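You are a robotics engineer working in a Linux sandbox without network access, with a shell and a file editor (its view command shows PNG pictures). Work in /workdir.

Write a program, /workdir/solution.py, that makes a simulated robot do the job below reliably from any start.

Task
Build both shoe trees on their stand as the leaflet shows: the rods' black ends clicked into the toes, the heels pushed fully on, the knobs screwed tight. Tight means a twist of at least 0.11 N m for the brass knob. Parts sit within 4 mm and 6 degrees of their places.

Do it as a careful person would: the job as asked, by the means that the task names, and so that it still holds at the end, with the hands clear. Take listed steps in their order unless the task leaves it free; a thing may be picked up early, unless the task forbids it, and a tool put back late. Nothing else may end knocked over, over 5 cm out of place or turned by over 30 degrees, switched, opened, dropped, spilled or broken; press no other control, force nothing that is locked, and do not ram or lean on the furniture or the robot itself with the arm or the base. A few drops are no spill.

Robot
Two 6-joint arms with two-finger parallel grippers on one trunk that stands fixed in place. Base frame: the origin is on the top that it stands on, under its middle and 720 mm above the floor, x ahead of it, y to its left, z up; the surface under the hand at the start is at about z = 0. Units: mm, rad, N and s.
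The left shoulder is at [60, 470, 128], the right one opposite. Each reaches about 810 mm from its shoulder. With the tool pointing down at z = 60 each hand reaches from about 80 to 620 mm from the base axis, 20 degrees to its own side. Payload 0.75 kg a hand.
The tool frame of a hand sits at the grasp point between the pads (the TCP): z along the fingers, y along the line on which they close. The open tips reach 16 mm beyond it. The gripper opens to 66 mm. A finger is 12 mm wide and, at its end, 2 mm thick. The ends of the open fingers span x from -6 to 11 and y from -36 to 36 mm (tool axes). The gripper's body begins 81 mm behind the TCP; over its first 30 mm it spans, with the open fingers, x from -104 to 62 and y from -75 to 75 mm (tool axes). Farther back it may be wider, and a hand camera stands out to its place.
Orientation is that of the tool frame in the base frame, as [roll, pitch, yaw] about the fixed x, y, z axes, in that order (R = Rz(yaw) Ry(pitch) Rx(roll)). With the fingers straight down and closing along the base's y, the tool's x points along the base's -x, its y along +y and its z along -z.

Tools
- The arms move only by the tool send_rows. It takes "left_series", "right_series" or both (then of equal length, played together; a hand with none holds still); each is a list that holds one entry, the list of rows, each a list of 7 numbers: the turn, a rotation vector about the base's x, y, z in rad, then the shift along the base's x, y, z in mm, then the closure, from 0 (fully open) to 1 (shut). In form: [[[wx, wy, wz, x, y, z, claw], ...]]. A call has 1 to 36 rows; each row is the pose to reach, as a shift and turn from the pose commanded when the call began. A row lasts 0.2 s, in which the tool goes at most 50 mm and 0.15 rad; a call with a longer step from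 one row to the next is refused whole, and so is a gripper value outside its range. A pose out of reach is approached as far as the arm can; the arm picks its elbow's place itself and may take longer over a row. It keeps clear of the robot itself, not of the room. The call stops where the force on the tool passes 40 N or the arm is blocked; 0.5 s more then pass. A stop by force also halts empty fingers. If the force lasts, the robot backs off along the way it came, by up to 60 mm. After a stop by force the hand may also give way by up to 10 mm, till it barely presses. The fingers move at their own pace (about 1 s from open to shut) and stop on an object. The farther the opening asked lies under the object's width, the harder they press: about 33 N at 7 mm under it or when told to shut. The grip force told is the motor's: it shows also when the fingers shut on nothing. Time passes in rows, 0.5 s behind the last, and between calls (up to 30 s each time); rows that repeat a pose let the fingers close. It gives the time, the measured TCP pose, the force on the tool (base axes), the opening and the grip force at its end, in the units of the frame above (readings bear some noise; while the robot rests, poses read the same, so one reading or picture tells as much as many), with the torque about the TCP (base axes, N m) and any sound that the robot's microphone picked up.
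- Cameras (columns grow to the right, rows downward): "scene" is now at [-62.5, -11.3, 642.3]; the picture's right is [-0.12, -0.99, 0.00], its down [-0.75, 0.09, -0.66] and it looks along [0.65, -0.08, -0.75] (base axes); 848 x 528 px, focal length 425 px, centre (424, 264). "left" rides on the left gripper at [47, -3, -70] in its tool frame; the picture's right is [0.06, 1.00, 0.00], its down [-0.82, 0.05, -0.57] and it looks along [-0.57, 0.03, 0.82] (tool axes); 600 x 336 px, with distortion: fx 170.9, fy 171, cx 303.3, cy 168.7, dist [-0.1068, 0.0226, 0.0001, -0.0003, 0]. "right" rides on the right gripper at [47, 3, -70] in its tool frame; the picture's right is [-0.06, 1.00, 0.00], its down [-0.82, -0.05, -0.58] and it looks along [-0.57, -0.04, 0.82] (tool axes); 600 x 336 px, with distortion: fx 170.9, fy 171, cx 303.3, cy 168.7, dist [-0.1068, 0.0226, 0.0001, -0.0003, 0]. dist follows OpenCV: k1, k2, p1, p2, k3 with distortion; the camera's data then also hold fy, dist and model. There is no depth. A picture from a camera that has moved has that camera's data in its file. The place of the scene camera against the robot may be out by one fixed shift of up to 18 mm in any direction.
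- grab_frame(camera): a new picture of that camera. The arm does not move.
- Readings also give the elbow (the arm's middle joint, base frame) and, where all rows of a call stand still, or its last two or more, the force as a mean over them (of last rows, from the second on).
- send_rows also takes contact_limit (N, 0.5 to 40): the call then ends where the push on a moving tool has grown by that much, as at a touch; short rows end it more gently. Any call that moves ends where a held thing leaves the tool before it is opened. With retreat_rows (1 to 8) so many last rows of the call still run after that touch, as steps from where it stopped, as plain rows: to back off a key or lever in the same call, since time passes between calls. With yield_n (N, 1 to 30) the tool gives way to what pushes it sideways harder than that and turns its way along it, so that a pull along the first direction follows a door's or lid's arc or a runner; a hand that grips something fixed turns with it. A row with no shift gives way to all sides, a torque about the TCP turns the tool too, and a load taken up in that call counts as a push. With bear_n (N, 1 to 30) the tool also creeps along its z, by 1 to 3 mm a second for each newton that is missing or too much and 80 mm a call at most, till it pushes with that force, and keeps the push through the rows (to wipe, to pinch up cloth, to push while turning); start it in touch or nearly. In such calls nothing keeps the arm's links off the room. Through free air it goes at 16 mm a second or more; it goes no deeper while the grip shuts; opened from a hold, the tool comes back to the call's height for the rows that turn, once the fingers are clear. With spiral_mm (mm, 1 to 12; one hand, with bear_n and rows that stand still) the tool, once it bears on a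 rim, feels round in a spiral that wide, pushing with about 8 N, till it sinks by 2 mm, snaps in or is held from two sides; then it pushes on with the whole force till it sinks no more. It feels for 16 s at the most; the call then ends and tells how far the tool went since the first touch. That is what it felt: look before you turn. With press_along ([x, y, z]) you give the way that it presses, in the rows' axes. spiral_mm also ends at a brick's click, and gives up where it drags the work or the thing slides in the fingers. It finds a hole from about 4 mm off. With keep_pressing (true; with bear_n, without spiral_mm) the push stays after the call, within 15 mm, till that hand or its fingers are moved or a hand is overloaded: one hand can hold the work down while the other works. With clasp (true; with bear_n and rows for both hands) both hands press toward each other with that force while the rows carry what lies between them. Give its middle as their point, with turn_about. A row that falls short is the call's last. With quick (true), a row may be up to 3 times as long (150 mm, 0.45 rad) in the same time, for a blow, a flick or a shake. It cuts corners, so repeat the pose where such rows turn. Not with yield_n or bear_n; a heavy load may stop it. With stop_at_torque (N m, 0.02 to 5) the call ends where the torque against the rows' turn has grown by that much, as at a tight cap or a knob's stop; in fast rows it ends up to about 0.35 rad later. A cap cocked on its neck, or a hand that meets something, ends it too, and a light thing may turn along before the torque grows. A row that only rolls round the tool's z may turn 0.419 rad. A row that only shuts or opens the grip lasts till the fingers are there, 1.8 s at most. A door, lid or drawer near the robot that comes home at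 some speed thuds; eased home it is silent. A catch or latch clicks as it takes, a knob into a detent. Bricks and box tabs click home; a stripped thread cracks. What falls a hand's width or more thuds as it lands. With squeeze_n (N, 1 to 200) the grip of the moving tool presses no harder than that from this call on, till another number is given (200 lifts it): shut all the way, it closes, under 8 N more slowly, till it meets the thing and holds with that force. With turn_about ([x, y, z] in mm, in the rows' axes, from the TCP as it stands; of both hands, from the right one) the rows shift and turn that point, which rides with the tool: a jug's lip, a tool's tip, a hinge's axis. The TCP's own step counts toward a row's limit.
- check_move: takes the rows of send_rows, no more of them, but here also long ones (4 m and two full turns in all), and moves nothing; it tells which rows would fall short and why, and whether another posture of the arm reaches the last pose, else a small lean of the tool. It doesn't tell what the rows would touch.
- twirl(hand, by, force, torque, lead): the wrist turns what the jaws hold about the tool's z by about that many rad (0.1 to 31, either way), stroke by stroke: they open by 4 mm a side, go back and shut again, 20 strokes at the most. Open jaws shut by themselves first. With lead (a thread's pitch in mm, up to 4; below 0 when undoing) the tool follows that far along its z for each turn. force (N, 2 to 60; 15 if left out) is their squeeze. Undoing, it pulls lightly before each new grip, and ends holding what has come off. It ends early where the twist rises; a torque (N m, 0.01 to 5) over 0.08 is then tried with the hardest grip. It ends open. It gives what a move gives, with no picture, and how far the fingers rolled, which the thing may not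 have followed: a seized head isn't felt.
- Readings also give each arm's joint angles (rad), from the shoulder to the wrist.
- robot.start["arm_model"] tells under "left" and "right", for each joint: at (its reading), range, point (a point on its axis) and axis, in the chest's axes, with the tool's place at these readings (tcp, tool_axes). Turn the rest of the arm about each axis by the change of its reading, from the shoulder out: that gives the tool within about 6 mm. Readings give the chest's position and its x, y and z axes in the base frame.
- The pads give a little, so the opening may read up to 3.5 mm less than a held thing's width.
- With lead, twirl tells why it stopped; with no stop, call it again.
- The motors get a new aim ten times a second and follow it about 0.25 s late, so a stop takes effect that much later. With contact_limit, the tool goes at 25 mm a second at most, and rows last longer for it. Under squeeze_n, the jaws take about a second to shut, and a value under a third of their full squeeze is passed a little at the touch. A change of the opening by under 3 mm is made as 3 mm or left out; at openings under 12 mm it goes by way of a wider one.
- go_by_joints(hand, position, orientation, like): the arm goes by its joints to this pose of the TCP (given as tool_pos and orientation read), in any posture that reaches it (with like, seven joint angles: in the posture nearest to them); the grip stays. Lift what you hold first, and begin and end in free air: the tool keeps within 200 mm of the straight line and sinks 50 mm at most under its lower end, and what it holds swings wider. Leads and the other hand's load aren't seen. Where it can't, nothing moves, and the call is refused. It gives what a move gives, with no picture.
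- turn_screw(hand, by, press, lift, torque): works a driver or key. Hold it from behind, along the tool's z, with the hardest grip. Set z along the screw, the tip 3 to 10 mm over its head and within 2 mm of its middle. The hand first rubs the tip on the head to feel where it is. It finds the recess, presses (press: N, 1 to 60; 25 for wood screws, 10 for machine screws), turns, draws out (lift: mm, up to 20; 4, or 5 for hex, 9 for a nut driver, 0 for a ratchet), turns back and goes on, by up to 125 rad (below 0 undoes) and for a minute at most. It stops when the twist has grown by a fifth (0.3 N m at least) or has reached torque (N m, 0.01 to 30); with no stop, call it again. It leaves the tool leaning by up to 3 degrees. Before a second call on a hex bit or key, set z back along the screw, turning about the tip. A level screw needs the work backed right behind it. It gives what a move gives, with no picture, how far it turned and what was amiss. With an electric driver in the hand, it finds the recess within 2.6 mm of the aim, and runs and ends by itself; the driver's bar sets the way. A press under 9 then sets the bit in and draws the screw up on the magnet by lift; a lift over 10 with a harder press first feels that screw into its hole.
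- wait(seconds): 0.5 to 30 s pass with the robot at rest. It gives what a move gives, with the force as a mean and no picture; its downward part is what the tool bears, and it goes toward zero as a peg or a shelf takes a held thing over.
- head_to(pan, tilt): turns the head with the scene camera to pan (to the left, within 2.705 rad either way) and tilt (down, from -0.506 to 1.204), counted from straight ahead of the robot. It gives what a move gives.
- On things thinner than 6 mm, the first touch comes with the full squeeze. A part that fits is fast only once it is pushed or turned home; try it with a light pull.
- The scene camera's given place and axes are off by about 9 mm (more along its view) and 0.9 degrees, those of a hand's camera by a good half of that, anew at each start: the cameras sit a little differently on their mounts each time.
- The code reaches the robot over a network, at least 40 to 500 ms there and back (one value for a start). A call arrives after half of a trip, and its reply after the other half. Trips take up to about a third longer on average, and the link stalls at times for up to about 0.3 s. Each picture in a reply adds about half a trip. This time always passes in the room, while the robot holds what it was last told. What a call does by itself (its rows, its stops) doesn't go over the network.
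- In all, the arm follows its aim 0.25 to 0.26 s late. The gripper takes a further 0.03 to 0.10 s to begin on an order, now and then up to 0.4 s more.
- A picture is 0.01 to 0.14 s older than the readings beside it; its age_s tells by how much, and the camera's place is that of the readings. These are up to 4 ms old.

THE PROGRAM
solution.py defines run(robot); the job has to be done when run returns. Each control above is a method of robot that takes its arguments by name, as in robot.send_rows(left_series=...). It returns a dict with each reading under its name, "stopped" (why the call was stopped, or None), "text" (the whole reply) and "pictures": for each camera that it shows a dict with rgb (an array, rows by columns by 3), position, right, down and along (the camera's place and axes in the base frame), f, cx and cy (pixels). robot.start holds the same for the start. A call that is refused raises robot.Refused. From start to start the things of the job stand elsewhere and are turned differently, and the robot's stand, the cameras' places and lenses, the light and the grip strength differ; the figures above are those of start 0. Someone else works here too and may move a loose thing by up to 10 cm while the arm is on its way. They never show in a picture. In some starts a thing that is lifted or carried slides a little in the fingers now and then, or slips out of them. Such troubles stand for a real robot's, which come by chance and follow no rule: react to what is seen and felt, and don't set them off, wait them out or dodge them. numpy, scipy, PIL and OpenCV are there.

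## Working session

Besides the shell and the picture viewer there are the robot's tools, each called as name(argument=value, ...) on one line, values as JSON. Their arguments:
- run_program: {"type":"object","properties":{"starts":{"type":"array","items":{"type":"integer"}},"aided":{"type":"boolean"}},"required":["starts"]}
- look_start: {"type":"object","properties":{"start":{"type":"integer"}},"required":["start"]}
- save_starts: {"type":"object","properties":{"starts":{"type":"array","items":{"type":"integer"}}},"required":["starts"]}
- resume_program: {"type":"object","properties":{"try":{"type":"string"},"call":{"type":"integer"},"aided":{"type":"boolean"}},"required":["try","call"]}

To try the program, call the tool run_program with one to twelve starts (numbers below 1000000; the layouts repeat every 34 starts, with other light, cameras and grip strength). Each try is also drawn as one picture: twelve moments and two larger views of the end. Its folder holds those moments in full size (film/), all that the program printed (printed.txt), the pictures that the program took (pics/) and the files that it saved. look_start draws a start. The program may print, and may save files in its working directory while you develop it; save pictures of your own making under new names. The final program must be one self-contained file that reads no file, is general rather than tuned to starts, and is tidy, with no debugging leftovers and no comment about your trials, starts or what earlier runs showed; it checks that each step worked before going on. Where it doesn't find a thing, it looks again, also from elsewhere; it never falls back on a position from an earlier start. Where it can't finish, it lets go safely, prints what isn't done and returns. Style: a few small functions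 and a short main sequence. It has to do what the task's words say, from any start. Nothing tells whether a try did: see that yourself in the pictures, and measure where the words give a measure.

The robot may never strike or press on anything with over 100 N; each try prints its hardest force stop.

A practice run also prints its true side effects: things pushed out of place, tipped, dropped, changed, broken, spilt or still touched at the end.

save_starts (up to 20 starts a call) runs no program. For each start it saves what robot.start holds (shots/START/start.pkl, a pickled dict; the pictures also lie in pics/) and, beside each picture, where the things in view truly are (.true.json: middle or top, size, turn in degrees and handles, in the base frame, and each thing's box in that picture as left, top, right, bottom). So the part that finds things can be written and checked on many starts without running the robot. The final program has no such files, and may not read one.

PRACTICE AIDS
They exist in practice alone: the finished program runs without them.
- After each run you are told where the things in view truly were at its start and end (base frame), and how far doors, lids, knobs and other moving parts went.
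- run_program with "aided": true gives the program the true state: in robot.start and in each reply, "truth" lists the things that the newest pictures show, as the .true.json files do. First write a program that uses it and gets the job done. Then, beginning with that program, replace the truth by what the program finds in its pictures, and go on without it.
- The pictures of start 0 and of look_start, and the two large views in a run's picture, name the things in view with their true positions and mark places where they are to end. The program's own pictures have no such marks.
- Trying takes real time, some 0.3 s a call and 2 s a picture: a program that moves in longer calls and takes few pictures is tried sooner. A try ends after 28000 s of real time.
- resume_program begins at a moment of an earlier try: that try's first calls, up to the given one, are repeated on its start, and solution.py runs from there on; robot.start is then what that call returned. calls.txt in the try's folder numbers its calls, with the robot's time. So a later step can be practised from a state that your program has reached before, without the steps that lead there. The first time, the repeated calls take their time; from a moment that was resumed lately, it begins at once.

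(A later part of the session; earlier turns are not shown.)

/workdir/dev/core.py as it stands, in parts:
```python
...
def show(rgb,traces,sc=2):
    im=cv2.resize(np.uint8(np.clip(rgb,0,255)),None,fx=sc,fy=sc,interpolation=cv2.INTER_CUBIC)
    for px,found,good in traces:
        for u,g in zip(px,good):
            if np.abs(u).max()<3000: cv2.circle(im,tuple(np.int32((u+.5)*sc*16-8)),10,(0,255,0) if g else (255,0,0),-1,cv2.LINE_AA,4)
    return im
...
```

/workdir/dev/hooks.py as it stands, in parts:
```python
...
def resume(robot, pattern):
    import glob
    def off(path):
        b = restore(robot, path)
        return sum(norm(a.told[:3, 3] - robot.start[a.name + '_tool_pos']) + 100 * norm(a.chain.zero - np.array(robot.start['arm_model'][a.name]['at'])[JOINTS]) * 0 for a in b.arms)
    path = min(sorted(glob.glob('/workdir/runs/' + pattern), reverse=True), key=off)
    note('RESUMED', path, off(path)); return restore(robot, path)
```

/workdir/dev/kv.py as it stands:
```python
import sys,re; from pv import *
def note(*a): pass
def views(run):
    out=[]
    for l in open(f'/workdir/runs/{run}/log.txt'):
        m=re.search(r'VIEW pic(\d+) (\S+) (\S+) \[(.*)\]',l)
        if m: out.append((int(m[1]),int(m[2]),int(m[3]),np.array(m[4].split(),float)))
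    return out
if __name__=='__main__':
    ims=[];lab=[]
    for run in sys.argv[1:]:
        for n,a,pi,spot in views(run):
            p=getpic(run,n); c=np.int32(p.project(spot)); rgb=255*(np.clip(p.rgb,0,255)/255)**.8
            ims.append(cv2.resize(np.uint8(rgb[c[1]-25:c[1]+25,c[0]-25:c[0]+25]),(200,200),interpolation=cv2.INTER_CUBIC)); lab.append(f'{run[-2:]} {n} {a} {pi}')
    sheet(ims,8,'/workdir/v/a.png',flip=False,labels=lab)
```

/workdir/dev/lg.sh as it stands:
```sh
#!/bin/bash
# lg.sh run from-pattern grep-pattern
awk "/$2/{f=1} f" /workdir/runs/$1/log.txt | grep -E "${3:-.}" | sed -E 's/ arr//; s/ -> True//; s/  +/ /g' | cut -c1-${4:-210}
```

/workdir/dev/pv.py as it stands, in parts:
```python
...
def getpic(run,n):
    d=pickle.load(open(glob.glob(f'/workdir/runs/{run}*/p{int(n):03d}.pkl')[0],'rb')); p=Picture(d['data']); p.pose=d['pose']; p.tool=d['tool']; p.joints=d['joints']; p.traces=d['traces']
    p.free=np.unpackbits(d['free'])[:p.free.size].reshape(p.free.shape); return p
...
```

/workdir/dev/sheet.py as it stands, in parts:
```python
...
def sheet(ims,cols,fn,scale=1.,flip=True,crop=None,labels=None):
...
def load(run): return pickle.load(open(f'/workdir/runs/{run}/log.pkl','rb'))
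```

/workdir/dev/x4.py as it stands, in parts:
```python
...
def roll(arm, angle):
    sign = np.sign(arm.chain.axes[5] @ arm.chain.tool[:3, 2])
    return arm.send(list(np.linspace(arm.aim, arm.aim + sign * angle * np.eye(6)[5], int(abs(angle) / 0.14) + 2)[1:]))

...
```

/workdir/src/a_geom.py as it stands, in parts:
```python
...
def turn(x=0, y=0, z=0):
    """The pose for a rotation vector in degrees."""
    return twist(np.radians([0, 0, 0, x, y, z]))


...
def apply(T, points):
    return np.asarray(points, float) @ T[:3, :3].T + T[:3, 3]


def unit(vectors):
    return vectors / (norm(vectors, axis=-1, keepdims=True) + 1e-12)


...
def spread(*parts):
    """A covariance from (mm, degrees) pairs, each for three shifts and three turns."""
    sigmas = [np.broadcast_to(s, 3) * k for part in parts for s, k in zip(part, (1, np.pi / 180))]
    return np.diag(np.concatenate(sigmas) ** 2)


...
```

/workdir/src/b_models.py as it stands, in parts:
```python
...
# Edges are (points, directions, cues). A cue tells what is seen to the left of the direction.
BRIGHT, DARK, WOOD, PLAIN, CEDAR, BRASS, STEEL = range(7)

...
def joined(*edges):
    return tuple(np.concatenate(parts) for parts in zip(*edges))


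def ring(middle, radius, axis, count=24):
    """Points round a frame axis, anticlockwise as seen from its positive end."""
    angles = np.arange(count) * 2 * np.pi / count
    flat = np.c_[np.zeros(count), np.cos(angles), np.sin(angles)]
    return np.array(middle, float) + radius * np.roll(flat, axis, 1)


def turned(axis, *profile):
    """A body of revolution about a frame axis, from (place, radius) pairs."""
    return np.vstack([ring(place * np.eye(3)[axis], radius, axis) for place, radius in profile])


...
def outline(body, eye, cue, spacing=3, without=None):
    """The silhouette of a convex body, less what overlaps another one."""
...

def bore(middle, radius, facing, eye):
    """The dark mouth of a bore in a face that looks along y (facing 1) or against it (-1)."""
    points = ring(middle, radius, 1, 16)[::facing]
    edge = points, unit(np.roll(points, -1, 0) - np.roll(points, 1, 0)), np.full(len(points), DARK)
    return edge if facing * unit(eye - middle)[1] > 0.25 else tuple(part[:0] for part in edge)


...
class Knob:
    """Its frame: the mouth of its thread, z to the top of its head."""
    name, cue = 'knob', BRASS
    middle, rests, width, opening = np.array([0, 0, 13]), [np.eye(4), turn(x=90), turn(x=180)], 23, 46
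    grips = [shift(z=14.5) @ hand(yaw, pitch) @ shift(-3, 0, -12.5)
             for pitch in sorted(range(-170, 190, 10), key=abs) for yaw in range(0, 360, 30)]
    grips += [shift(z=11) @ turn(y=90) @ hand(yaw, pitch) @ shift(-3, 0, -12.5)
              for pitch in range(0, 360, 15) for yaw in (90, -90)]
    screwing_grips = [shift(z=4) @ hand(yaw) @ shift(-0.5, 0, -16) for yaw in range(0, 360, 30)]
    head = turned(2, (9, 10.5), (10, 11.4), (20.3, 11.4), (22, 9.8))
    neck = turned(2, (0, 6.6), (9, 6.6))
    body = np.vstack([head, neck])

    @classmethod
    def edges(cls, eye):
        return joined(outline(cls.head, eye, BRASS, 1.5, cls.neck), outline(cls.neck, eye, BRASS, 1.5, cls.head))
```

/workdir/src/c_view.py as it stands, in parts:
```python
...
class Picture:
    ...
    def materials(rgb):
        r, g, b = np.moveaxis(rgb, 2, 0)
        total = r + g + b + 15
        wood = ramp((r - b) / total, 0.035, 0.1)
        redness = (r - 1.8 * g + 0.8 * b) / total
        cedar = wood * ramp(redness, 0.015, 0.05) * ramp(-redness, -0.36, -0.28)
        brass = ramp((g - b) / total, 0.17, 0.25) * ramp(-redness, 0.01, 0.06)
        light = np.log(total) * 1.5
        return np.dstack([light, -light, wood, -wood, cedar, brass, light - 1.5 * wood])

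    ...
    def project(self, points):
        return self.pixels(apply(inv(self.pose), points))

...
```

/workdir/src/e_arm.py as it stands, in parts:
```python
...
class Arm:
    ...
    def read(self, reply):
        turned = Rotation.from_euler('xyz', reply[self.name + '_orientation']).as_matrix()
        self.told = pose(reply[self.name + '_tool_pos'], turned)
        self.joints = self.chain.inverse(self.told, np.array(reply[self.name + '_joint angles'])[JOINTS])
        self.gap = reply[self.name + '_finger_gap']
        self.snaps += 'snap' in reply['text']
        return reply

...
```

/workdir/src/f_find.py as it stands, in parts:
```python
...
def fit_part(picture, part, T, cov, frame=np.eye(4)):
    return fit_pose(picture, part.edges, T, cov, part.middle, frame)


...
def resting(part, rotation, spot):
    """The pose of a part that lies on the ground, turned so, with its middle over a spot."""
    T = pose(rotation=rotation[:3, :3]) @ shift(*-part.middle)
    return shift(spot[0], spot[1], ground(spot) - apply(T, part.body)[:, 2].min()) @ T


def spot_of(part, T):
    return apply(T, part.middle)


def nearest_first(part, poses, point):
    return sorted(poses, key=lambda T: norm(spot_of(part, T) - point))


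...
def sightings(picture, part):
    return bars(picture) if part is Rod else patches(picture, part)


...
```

View /workdir/v/a.png

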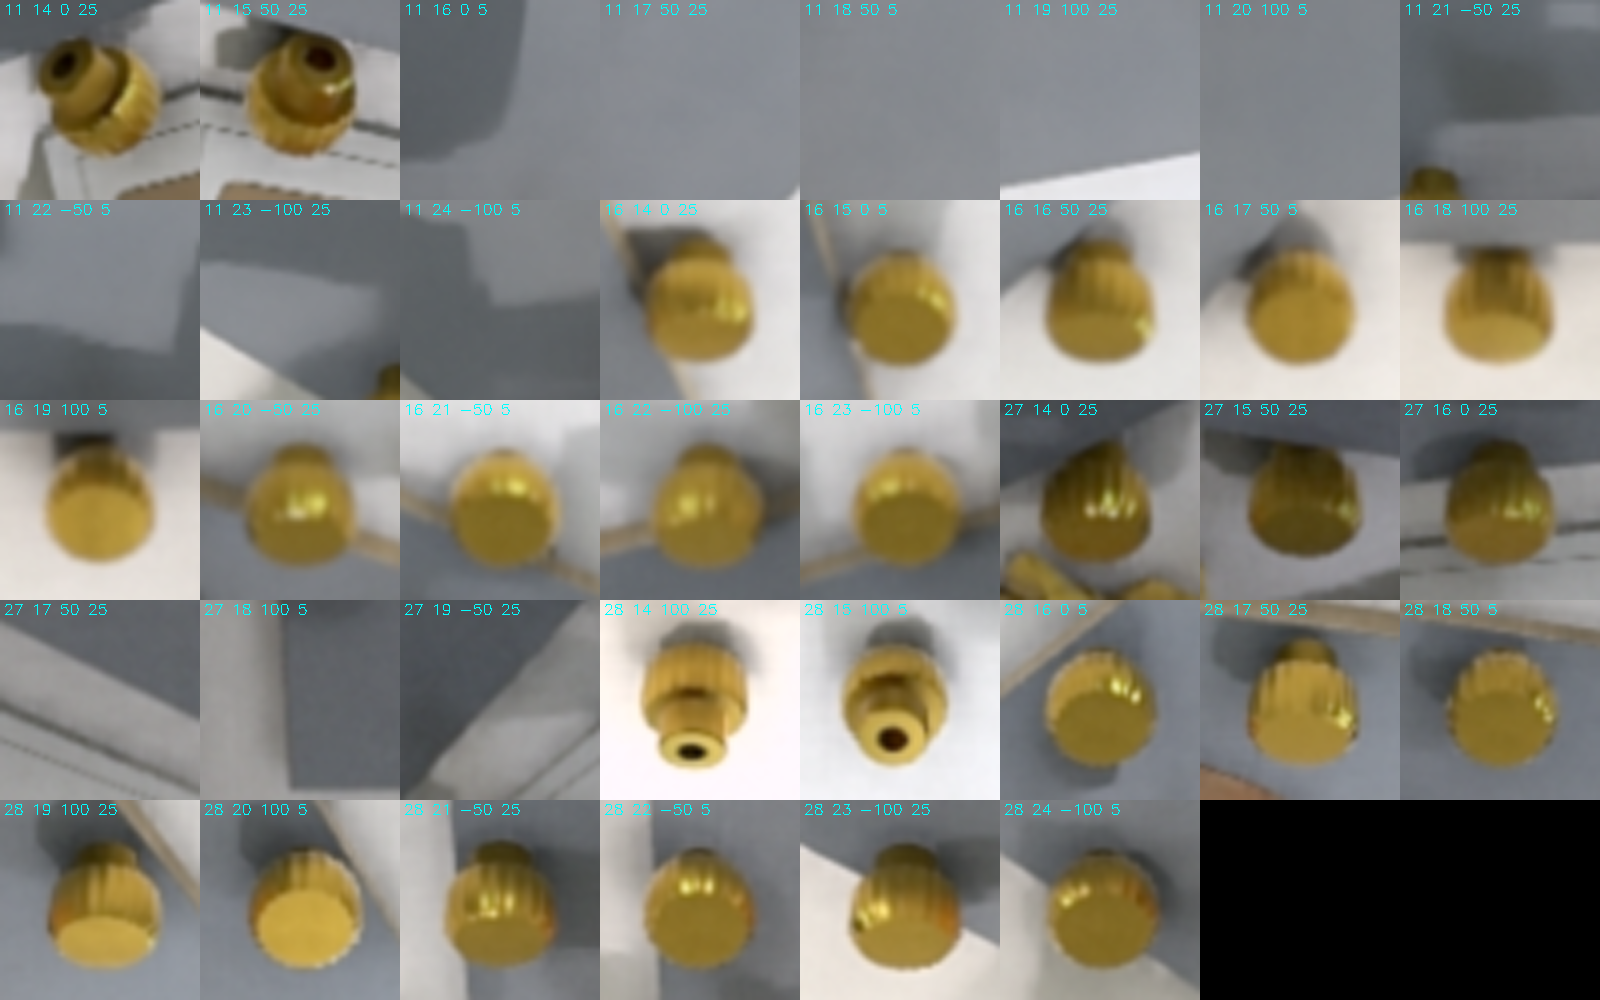

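```bash
cd /workdir; dev/lg.sh 018_start6 "RESUMED" "." 330 | grep -vE "move (left)|sightings|choose" | sed -E 's/ stand \[.*//' | awk '$1>25 || !/move/' | tail -75
```

```text
68 1038s fit_part pic13 Knob <-0.1 -0.0 19.6 | h0.2 z(-0.2 0.2 -)> <54.0 -79.5 134.7 | h-179.6 z(-0.9 -0.7 -)> -> Fit(0.48 n13 <0.3 0.1 19.8 | h0.2 z(0.1 0.1 -)> [ 0.5 0.1 0.2 -0. -0.3 0. ])
68 1038s TRUTH knob true [ 56. -80. 126.] mine-true [-2.3 0.4 0.1] yaw 48.00 tilt 1
68 1038s fit_part pic13 Heel <52.4 -82.6 32.5 | h1.6 z(0.0 0.0 +)> -> Fit(0.91 n43 <50.6 -81.8 32.5 | h1.2 z(-0.1 0.1 +)> [-1.8 0.8 -0.1 -0.1 -0.1 -0.4])
68 1038s TRUTH heel true [ 53. -82. 58.] mine-true [-2.4 0.2 0.5] yaw -88.00 tilt 0
68 1038s stud Fit(0.84 n16 <51.6 -82.3 32.5 | h1.2 z(-0.1 0.1 +)> [ 1. -0.4 -0. 0. 0. 0. ]) [ 0.8 0.4 1.3 -0. 1.4 -2.4]
69 1045s move right <52.4 -82.7 132.2 | h90.0 z(0.0 0.0 -)> 8 -> None err [ 2. -1.4 0.7 -0.8 -0. 0.1] F [12.4 11.8 0.6] gap 21.60
70 1045s fit_part pic14 Knob <-0.1 -0.0 19.6 | h0.2 z(-0.2 0.2 -)> <54.9 -83.5 132.8 | h90.0 z(-0.1 -0.8 -)> -> Fit(0.46 n13 <-0.4 0.4 19.7 | h0.2 z(-0.2 0.2 -)> [-0.2 0.5 0.1 -0. 0.1 -0. ])
70 1045s TRUTH knob true [ 57. -83. 124.] mine-true [-2.1 -0.5 0.2] yaw -42.00 tilt 1
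70 1045s fit_part pic14 Heel <52.4 -82.6 32.5 | h1.6 z(0.0 0.0 +)> -> Fit(0.81 n34 <51.7 -82.3 32.5 | h1.4 z(0.1 0.1 +)> [-0.7 0.3 -0. -0. 0.1 -0.2])
70 1045s TRUTH heel true [ 53. -82. 58.] mine-true [-1.3 -0.3 0.5] yaw -88.00 tilt 0
70 1045s stud Fit(0.83 n15 <51.4 -82.8 32.5 | h1.4 z(0.1 0.1 +)> [-0.3 -0.5 0. 0. 0. 0. ]) [ 0.8 0.4 1.4 -0. 1.4 -0.8]
71 1048s move right <52.4 -82.7 132.2 | h130.0 z(-0.0 0.0 -)> 8 -> None err [-1.4 2.7 0.8 -0.1 0.3 0. ] F [15.2 15.3 2.7] gap 21.60
72 1048s fit_part pic15 Knob <-0.1 -0.0 19.6 | h0.2 z(-0.2 0.2 -)> <51.6 -78.7 133.2 | h130.0 z(-0.5 -0.1 -)> -> Fit(0.33 n9 <0.0 0.1 19.6 | h0.2 z(-0.2 0.1 -)> [ 0.1 0.1 0. -0. 0.1 0. ])
72 1048s TRUTH knob true [ 53. -79. 124.] mine-true [-1.6 0.4 0.6] yaw -2.00 tilt 0
72 1048s fit_part pic15 Heel <52.4 -82.6 32.5 | h1.6 z(0.0 0.0 +)> -> Fit(0.75 n39 <51.2 -82.1 32.4 | h2.3 z(-0.0 0.1 +)> [-1.3 0.5 -0.1 -0. -0. 0.8])
72 1048s TRUTH heel true [ 53. -82. 58.] mine-true [-1.9 -0. 0.4] yaw -88.00 tilt 0
72 1048s stud Fit(0.96 n26 <51.3 -82.4 32.4 | h2.3 z(-0.0 0.1 +)> [ 0.2 -0.4 0. -0. -0. 0. ]) [ 0.8 0.4 1.4 -0. 1.4 -1.5]
73 1051s move right <51.3 -82.5 120.0 | h130.0 z(-0.0 0.0 -)> 8 -> None err [ 1. -2.2 1.4 0.1 0.2 0.1] F [15.1 15.1 2. ] gap 21.60
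74 1052s move right <51.4 -82.5 110.0 | h130.0 z(-0.0 0.0 -)> 8 -> None err [-0.9 -0.7 -1. -0. 0.1 0.2] F [3.6 2.6 6.1] gap 21.60
74 1052s KNOB <-0.9 -0.7 57.0 | h127.7 z(-0.1 -0.0 +)>
75 1052s TRUTH knob true [ 53. -82. 100.] mine-true [-2.6 -1.1 0.4] yaw -2.00 tilt 0
75 1052s CHECKPOINT above call 75
76 1054s KNOB glide <0.4 -0.2 50.1 | h127.4 z(0.1 0.2 +)> [4.70 7.00 14.70] [-0.42 0.41 0.03] 21.60 [ 43.5 22.9 82.8 -1.2 74.6 -86.5]
77 1054s TRUTH knob true [ 54. -81. 93.] mine-true [-2.2 -1.5 0.5] yaw -3.00 tilt 0
78 1056s KNOB push <0.5 -0.2 50.1 | h127.1 z(-0.1 0.1 +)> [-11.80 -10.10 5.90] [0.36 -0.36 0.06] 21.60 [ 43.5 22.8 83. -1.2 74.4 -86.2]
79 1056s TRUTH knob true [ 54. -81. 93.] mine-true [-2.2 -1.5 0.5] yaw -3.00 tilt 0
80 1060s KNOB back <-0.3 -2.2 43.8 | h-148.6 z(1.7 0.6 +)> [-12.40 -11.40 -1.10] [0.29 -0.39 -0.25] 20.20 [ 43.1 24. 82.3 -0.6 75.6 -171. ]
81 1060s TRUTH knob true [ 55. -83. 93.] mine-true [-3.6 -1.5 -5.8] yaw 5.00 tilt 0
82 1065s KNOB roll <-0.8 -1.7 43.0 | h41.7 z(1.0 2.0 +)> [-3.80 -3.70 2.20] [0.11 -0.15 0.08] 19.80 [43.8 24. 82.4 -1.9 75.5 -0.3]
83 1065s TRUTH knob true [ 53. -83. 93.] mine-true [-2.3 -0.8 -6.5] yaw -164.00 tilt 1
83 1065s CHECKPOINT stud call 83
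84 1128s # twirl {'hand': 'right', 'by': 6.3, 'force': 15, 'torque': 0.2, 'lead': 0.8} fingers rolled: 2.653 / strokes: 4 ['fingers rolled', 'strokes']
84 1128s KNOB twirl <-0.4 -3.8 40.9 | h-135.1 z(3.2 1.6 +)> [-5.40 -5.00 -0.90] [0.30 -0.24 0.01] 65.90 [ 42.9 25.3 80.9 -0.5 77.4 175.3]
85 1128s TRUTH knob true [ 54. -89. 93.] mine-true [-2.3 3.1 -8.6] yaw 48.00 tilt 0
85 1128s time: 1127.5
left_tool_pos: [255.1, 276.1, 301.5]
left_orientation: [-3.133, 0.044, 2.408]
left_force: [0.5, 0.2, 0.0]
left_mean force: [0.12, -0.11, 0.04]
left_torque: [0.01, 0.02, 0.01]
left_finger_gap: 45.6
left_grip_force: 0.0
left_joint angles: [0.777, -0.281, 0.0, 1.623, 0.007, 1.756, 0.045]
left_elbow: [41.1, 488.1, 433.0]
right_tool_pos: [396.3, -159.6, 91.2]
right_orientation: [3.138, 0.064, 0.833]
right_force: [-5.4, -5.0, -0.9]
right_mean force: [-6.78, -4.81, 0.28]
right_torque: [0.3, -0.24, 0.01]
right_finger_gap: 65.9
right_grip_force: 0.1
right_joint angles: [0.749, 0.443, 0.0, 1.408, -0.009, 1.354, 3.06]
right_elbow: [194.1, -346.0, 374.1]
chest position: [0.1, 0.1, 128.1]
chest axes: [[1.0, 0.0, 0.0], [0.0, 1.0, 0.0], [0.0, 0.0, 1.0]]
head pan, tilt: [-0.131, 0.956]
fingers rolled: 2.653
strokes: 4
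86 1164s # twirl {'hand': 'right', 'by': 12.6, 'force': 15, 'torque': 0.2, 'lead': 0.8} STOP fingers rolled: 0.052 / strokes: 3 / stopped: the arm has no room for the strokes ['fingers rolled', 'strokes']
86 1164s KNOB twirl <2.1 -10.9 43.1 | h-136.4 z(4.2 1.7 +)> [-10.40 -8.00 0.40] [0.26 -0.37 0.05] 20.60 [ 41.8 25.2 80.6 -0. 78.6 175.4]
87 1164s TRUTH knob true [ 54. -95. 93.] mine-true [ 0.6 2.2 -6.5] yaw 44.00 tilt 0
88 1219s # twirl {'hand': 'right', 'by': 18.9, 'force': 15, 'torque': 0.2, 'lead': 0.8} STOP fingers rolled: 2.827 / strokes: 5 / stopped: the arm has no room for the strokes ['fingers rolled', 'strokes']
88 1219s KNOB twirl <5.2 -17.0 42.9 | h-137.9 z(4.8 1.0 +)> [0.40 2.30 2.40] [-0.29 0.17 0.00] 20.50 [ 40.6 25. 80.9 0.8 78.5 175.4]
89 1219s TRUTH knob true [ 58. -101. 92.] mine-true [ 0.1 2.1 -5.7] yaw -111.00 tilt 0
90 1281s # twirl {'hand': 'right', 'by': 25.2, 'force': 15, 'torque': 0.2, 'lead': 0.8} STOP stopped: the force on the tool changed by as much as was asked; the commanded pose is now the measured one / fingers rolled: 3.002 / strokes: 3 ['fingers rolled', 'strokes']
90 1281s KNOB twirl <7.6 -14.5 80.5 | h-137.2 z(5.2 1.7 +)> [-6.00 -5.00 -5.50] [0.35 -0.32 0.01] 65.90 [ 40.8 24.6 74.2 0.6 86.4 175.1]
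91 1281s TRUTH knob true [ 56. -97. 92.] mine-true [ 4.5 0.8 31.9] yaw 87.00 tilt 0
92 1283s KNOB same aim <7.8 -14.6 80.8 | h-137.5 z(5.3 1.6 +)> [-0.30 -0.40 -1.40] [0.17 -0.06 -0.02] 0.00 [ 40.7 24.6 74.2 0.6 86.4 175.4]
93 1283s TRUTH knob true [ 56. -97. 92.] mine-true [ 4.6 0.7 32.2] yaw 87.00 tilt 0
95 1287s set_gap right 46 -> gap 46.10 N 0.00
96 1288s move right <65.3 -94.2 182.8 | h-135.0 z(-5.3 -2.3 -)> -> None err [ 0.9 -3. -2.8 -0.4 0.4 -0.1] F [-17.7 -14.3 -9.1] gap 46.10
99 1304s move right <13.2 -122.6 133.4 | h43.1 z(18.0 16.8 -)> -> None err [-0.2 2.7 4.2 -1.4 1. 0.3] F [11. 11.2 2.5] gap 46.10
100 1304s VIEW pic26 0 25 [ 51.3 -82.4 89.4]
100 1304s TRUTH knob true [ 56. -97. 92.] mine-true [-4.7 14.6 -4.6] yaw 87.00 tilt 0
100 1304s END cpu 19.11
```

```bash
cd /workdir
cat > dev/t23.py <<'E'
from kv import *
from scipy.optimize import minimize
data=[]
for run in ('016_start11','016_start16','016_start27','016_start28','018_start6'):
    for n,a,pi,spot in views(run):
        d=pickle.load(open(f'/workdir/runs/{run}/p{n:03d}.pkl','rb')); p=getpic(run,n)
        s=nearest_first(Knob,sightings(p,Knob),spot)
        if not s or norm(spot_of(Knob,s[0])-spot)>25: print(run,n,'none',[spot_of(Knob,x) for x in s]); continue
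        state=0
        if run=='016_start11': continue
        if run=='016_start28' and n in (14,15): state=180
        data.append((run,n,p,resting(Knob,turn(x=state),spot_of(Knob,s[0]))))
def model(v):
    r,zl,rl,rt,zt,rn=v
    Knob.head=turned(2,(zl,rl),(zl+1.5,r),(zt,r),(22,rt)); Knob.neck=turned(2,(0,rn),(zl,rn))
def cost(v):
    model(v); tot=[]
    for run,n,p,T in data:
        f=fit_part(p,Knob,T,spread(((3,3,.7),(.2,.2,.2))))
        px,found,good=f.trace; tot.append(np.minimum(norm(px-found,axis=1),1.5))
    return np.mean(np.concatenate(tot)**2)
v=np.array([11.4,9,10.5,9.8,20.3,6.6]); print(cost(v),len(data))
for step in (.6,.3):
  for k in range(6):
    c=cost(v)
    for sgn in (1,-1):
        while True:
            w=v.copy(); w[k]+=sgn*step*(2 if k in(1,4) else 1); c2=cost(w)
            if c2<c-1e-3: v,c=w,c2
            else: break
  print(v,c)
E
cd dev; time python t23.py
```

```text
016_start11 16 none [array([-114.16,  315.85,   22.  ])]
016_start11 17 none [array([-119.68,  317.46,   22.  ])]
016_start11 18 none [array([-115.64,  316.43,   22.  ])]
016_start11 19 none [array([-114.14,  319.44,   22.  ])]
016_start11 20 none [array([-114.25,  317.47,   22.  ])]
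016_start11 21 none [array([-115.66,  317.93,   22.  ])]
016_start11 22 none [array([-115.35,  315.61,   22.  ])]
016_start11 23 none [array([-115.37,  318.06,   22.  ])]
016_start11 24 none [array([-116.36,  315.49,   22.  ])]
016_start27 17 none [array([ 53.36, 341.16,  22.  ])]
016_start27 18 none [array([ 48.8, 338. ,  22. ])]
016_start27 19 none [array([ 51.1 , 336.23,  22.  ])]
018_start6 26 none [array([137.18, -52.31,  22.  ]), array([136.86, -33.31,  22.  ])]
0.579783228062159 27
[11.4  9.  10.5  9.8 19.1  6.6] 0.5359616202280726
[11.4  9.  10.5  9.8 19.1  6.6] 0.5359616202280726
real	1m26.492s
user	1m20.969s
sys	0m1.433s
```

```bash
cd /workdir; python - <<'E'
s=open('src/b_models.py').read()
s=s.replace("head = turned(2, (9, 10.5), (10, 11.4), (20.3, 11.4), (22, 9.8))","head = turned(2, (9, 10.5), (10.5, 11.4), (19.3, 11.4), (22, 9.8))")
s=s.replace('''def bore(middle, radius, facing, eye):
    """The dark mouth of a bore in a face that looks along y (facing 1) or against it (-1)."""
    points = ring(middle, radius, 1, 16)[::facing]
    edge = points, unit(np.roll(points, -1, 0) - np.roll(points, 1, 0)), np.full(len(points), DARK)
    return edge if facing * unit(eye - middle)[1] > 0.25 else tuple(part[:0] for part in edge)''','''def bore(middle, radius, facing, eye, axis=1):
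    """The dark mouth of a bore in a face that looks along a frame axis (facing 1) or against it (-1)."""
    points = ring(middle, radius, axis, 16)[::facing]
    edge = points, unit(np.roll(points, -1, 0) - np.roll(points, 1, 0)), np.full(len(points), DARK)
    return edge if facing * unit(eye - middle)[axis] > 0.25 else tuple(part[:0] for part in edge)''')
s=s.replace('''        return joined(outline(cls.head, eye, BRASS, 1.5, cls.neck), outline(cls.neck, eye, BRASS, 1.5, cls.head))''','''        return joined(outline(cls.head, eye, BRASS, 1.5, cls.neck), outline(cls.neck, eye, BRASS, 1, cls.head),
                      bore(np.zeros(3), 2.6, -1, eye, 2))''')
open('src/b_models.py','w').write(s)
E
cat > dev/t24.py <<'E'
from kv import *
import time
data=[]
for run in ('016_start11','016_start16','016_start27','016_start28','018_start6'):
    for n,a,pi,spot in views(run):
        p=getpic(run,n)
        s=nearest_first(Knob,sightings(p,Knob),spot)
        if s and norm(spot_of(Knob,s[0])-spot)<70 and pi>20: data.append((run,n,p,spot_of(Knob,s[0])))
for n in (134,144):
    p=getpic('015_start25',n); p.free[100:135,280:325]=1; p.free[cv2.dilate(p.maps[...,BRASS],np.ones((21,21)))>.7]=1; data.append(('25',n,p,spot_of(Knob,nearest_first(Knob,sightings(p,Knob),(-20,330,20))[0])))
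rests=[np.eye(4),turn(x=180)]+[turn(z=y)@turn(x=90) for y in range(0,360,30)]
def iou(p,T):
    drawn=np.zeros_like(p.free)
    for b in (Knob.head,Knob.neck): cv2.fillConvexPoly(drawn,cv2.convexHull(np.int32(np.rint(p.project(apply(T,b))*16))),1,8,4)
    around=cv2.dilate(drawn,np.ones((15,15)))&p.free; c=np.uint8(p.maps[...,BRASS]>.3)&around
    return (drawn&c).sum()/((drawn|c)&around).sum()
for run,n,p,spot in data:
    t=time.time(); fits=[fit_part(p,Knob,resting(Knob,R,spot),spread(((3,3,.5),(.2,.2,8)))) for R in rests]
    sh=np.array([f.share for f in fits]); io=np.array([iou(p,f.pose) for f in fits]); 
    res=np.array([np.mean(np.minimum(norm(f.trace[0]-f.trace[1],axis=1),1.5)**2*f.trace[2]+2.25*~f.trace[2]) for f in fits])
    print(run[-2:],n,'share up %.2f inv %.2f side %.2f@%d | res %.2f %.2f %.2f@%d| iou %.2f %.2f %.2f@%d'%(sh[0],sh[1],sh[2:].max(),30*sh[2:].argmax(),res[0],res[1],res[2:].min(),30*res[2:].argmin(),io[0],io[1],io[2:].max(),30*io[2:].argmax()),'%.1fs'%(time.time()-t))
E
cd dev; time python t24.py
```

```text
11 14 share up 0.49 inv 0.35 side 0.96@90 | res 1.25 1.59 0.22@90| iou 0.67 0.70 0.74@270 1.5s
11 15 share up 0.51 inv 0.54 side 0.82@90 | res 1.26 1.15 0.56@90| iou 0.62 0.65 0.68@330 1.4s
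11 17 share up 0.85 inv 0.57 side 0.68@60 | res 0.56 1.06 0.79@60| iou 0.76 0.71 0.78@60 1.5s
11 19 share up 0.68 inv 0.31 side 0.54@120 | res 0.83 1.66 1.17@120| iou 0.81 0.81 0.81@300 1.7s
11 21 share up 0.87 inv 0.36 side 0.60@180 | res 0.35 1.50 1.05@180| iou 0.63 0.59 0.68@330 1.4s
11 23 share up 0.75 inv 0.37 side 0.50@120 | res 0.65 1.48 1.27@120| iou 0.65 0.64 0.71@0 1.4s
16 14 share up 0.69 inv 0.35 side 0.53@240 | res 0.73 1.60 1.20@240| iou 0.69 0.72 0.73@210 1.3s
16 16 share up 0.81 inv 0.26 side 0.62@120 | res 0.48 1.69 0.95@120| iou 0.67 0.68 0.72@0 1.5s
16 18 share up 0.14 inv 0.21 side 0.27@150 | res 1.98 1.87 1.68@150| iou 0.25 0.25 0.53@150 1.8s
16 20 share up 0.86 inv 0.39 side 0.67@0 | res 0.35 1.42 0.93@0| iou 0.67 0.66 0.72@180 1.7s
16 22 share up 0.85 inv 0.38 side 0.72@330 | res 0.41 1.47 0.84@330| iou 0.72 0.70 0.76@120 1.4s
27 14 share up 0.83 inv 0.22 side 0.71@60 | res 0.51 1.82 0.84@0| iou 0.67 0.22 0.71@0 1.3s
27 15 share up 0.66 inv 0.18 side 0.61@60 | res 0.86 1.87 1.03@60| iou 0.68 0.21 0.73@90 1.3s
27 16 share up 0.92 inv 0.33 side 0.67@270 | res 0.32 1.59 0.96@300| iou 0.75 0.72 0.80@120 1.4s
28 14 share up 0.46 inv 0.70 side 0.83@0 | res 1.35 0.82 0.55@0| iou 0.63 0.66 0.67@30 1.4s
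28 17 share up 0.78 inv 0.46 side 0.60@300 | res 0.61 1.32 1.09@300| iou 0.76 0.72 0.80@90 1.3s
28 19 share up 0.90 inv 0.41 side 0.61@150 | res 0.42 1.39 1.06@330| iou 0.74 0.71 0.78@120 1.4s
28 21 share up 0.93 inv 0.38 side 0.68@180 | res 0.26 1.51 1.02@180| iou 0.74 0.73 0.79@0 1.6s
28 23 share up 0.90 inv 0.37 side 0.64@180 | res 0.29 1.48 1.07@180| iou 0.71 0.64 0.75@330 1.2s
t6 1 share up 0.73 inv 0.41 side 0.72@240 | res 0.71 1.40 0.84@240| iou 0.73 0.72 0.78@60 1.4s
t6 2 share up 0.86 inv 0.48 side 0.69@120 | res 0.39 1.24 0.90@120| iou 0.72 0.72 0.77@90 1.4s
t6 7 share up 0.97 inv 0.33 side 0.60@150 | res 0.16 1.56 1.09@150| iou 0.70 0.70 0.74@150 1.3s
25 134 share up 0.39 inv 0.32 side 0.79@180 | res 1.42 1.59 0.57@180| iou 0.58 0.61 0.60@120 1.2s
25 144 share up 0.40 inv 0.35 side 0.79@210 | res 1.40 1.53 0.56@210| iou 0.59 0.62 0.60@210 1.4s
real	0m42.363s
user	0m37.923s
sys	0m1.126s
```

```bash
cd /workdir/dev; cat > t25.py <<'E'
from kv import *
ims=[];lab=[]
for run,n,st in [('016_start16',18,0),('016_start27',15,0),('018_start6',1,0),('016_start28',14,180),('016_start11',19,0),('016_start16',14,0),('016_start28',17,0),('016_start28',15,180)]:
    spot=[v[3] for v in views(run) if v[0]==n][0]; p=getpic(run,n); spot=spot_of(Knob,nearest_first(Knob,sightings(p,Knob),spot)[0])
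    f=fit_part(p,Knob,resting(Knob,turn(x=st),spot),spread(((3,3,.5),(.2,.2,8))))
    c=np.int32(p.project(spot)); rgb=255*(np.clip(p.rgb,0,255)/255)**.8
    for img in (rgb, 255*p.maps[...,[BRASS]*3]):
        im=show(img,[f.trace],8); ims.append(im[(c[1]-24)*8:(c[1]+24)*8,(c[0]-24)*8:(c[0]+24)*8]); lab.append(f'{run[-2:]} {n} {f.share:.2f}')
sheet(ims,4,'/workdir/v/a.png',flip=False,labels=lab)
E
python t25.py
```

```text
(no output)
```

View /workdir/v/a.png

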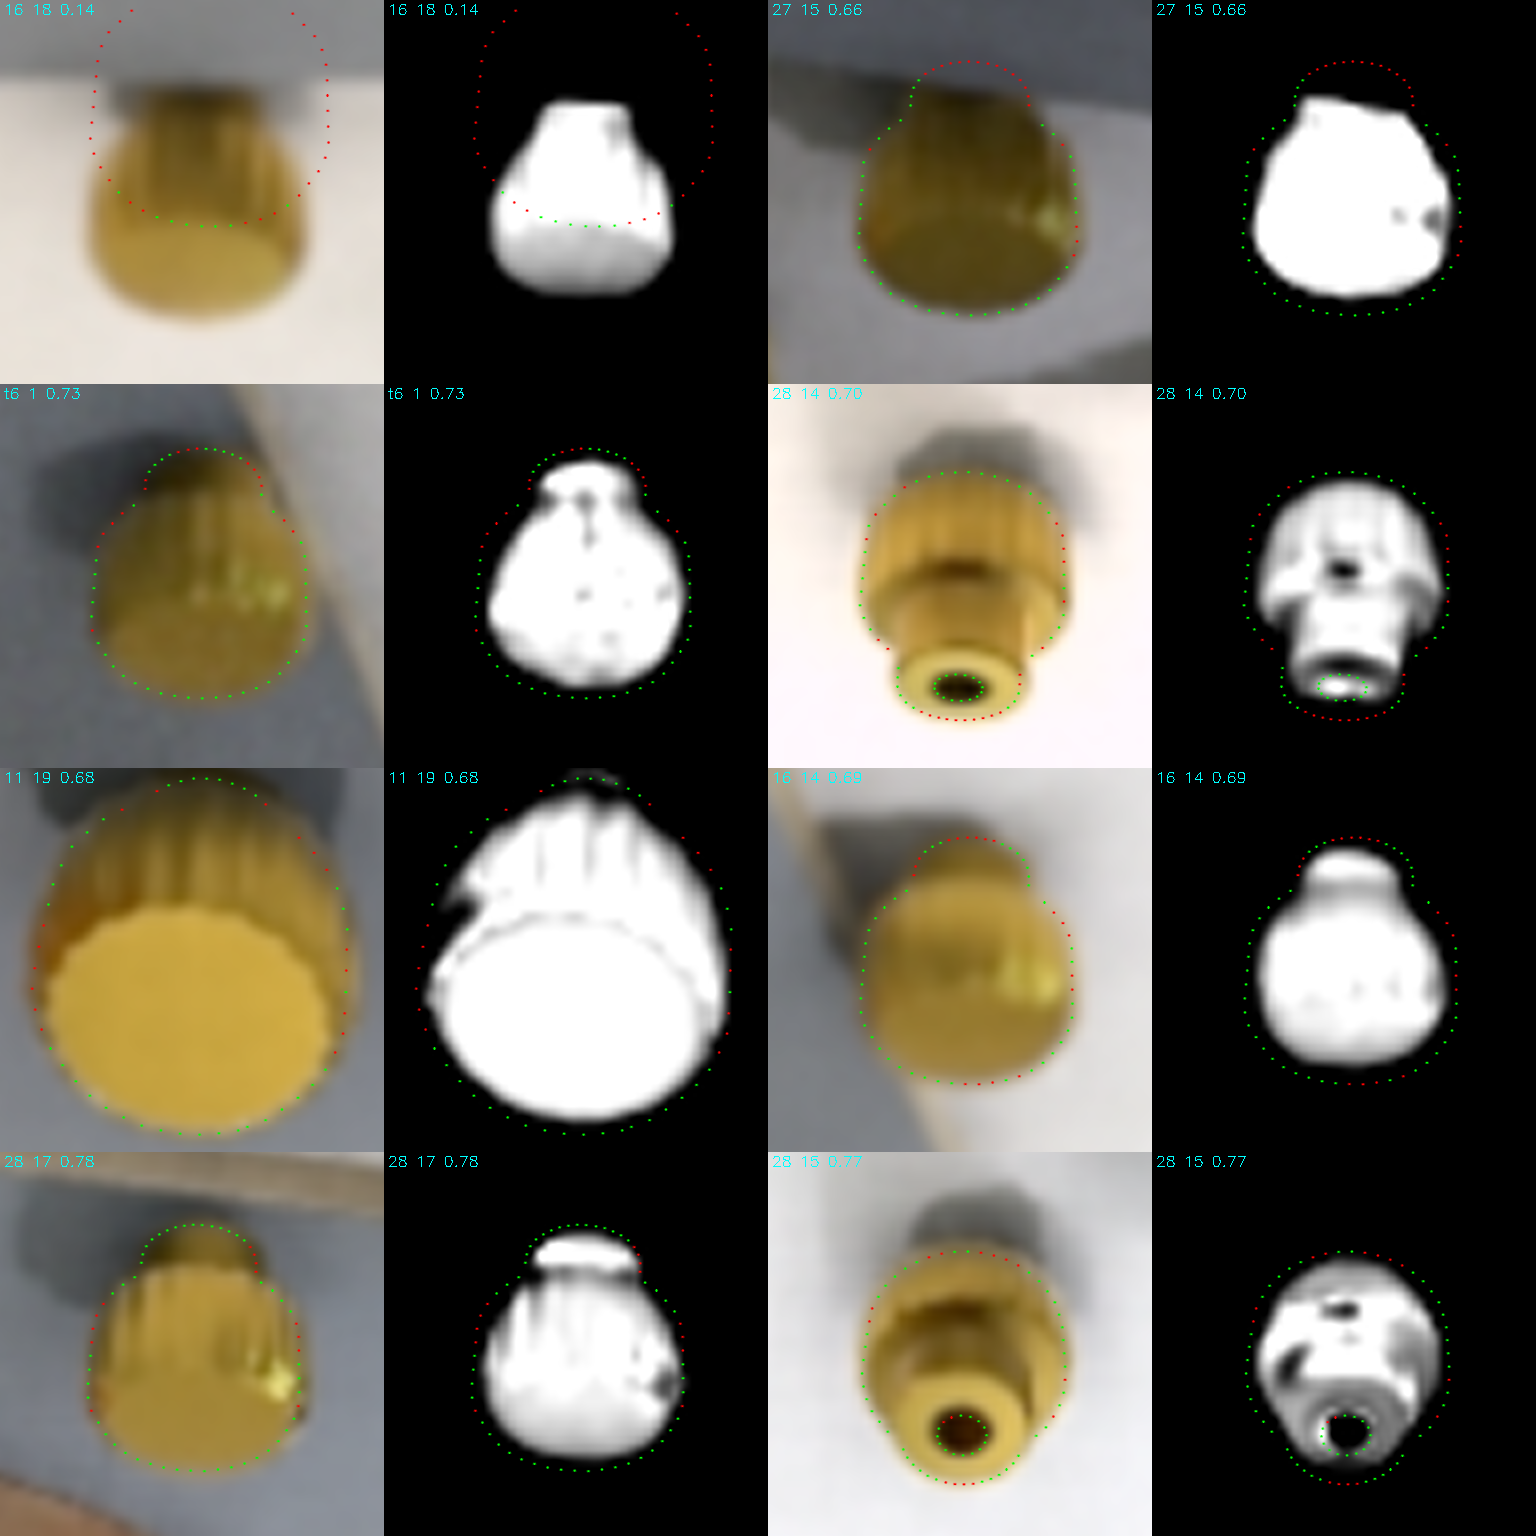

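```bash
cd /workdir; python - <<'E'
s=open('src/b_models.py').read()
s=s.replace("CEDAR, BRASS, STEEL = range(7)","CEDAR, BRASS, STEEL, YELLOW = range(8)")
s=s.replace("outline(cls.head, eye, BRASS, 1.5, cls.neck), outline(cls.neck, eye, BRASS, 1, cls.head)","outline(cls.head, eye, YELLOW, 1.5, cls.neck), outline(cls.neck, eye, YELLOW, 1, cls.head)")
open('src/b_models.py','w').write(s)
s=open('src/c_view.py').read()
s=s.replace("cedar, brass, light - 1.5 * wood])","cedar, brass, light - 1.5 * wood, 4 * (g - b) / total])")
open('src/c_view.py','w').write(s)
s=open('dev/t23.py').read()
s=s.replace("data.append((run,n,p,resting(Knob,turn(x=state),spot_of(Knob,s[0]))))","T=resting(Knob,turn(x=state),spot_of(Knob,s[0])); f=fit_part(p,Knob,T,spread(((3,3,.7),(.2,.2,.2))))\n        if f.share>.5 and pi>20: data.append((run,n,p,f.pose))").replace("20.3,6.6","19.3,6.6").replace("(.6,.3)","(.4,.2)").replace("print(run,n,'none',[spot_of(Knob,x) for x in s]); ","")
open('dev/t23.py','w').write(s)
E
cd dev; time python t23.py
```

```text
0.21292192216040462 16
[11.4  9.  10.5  9.4 19.3  6.6] 0.2040488316649905
[11.4  9.  10.5  9.4 19.3  6.6] 0.2040488316649905
real	0m58.585s
user	0m56.247s
sys	0m0.816s
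```

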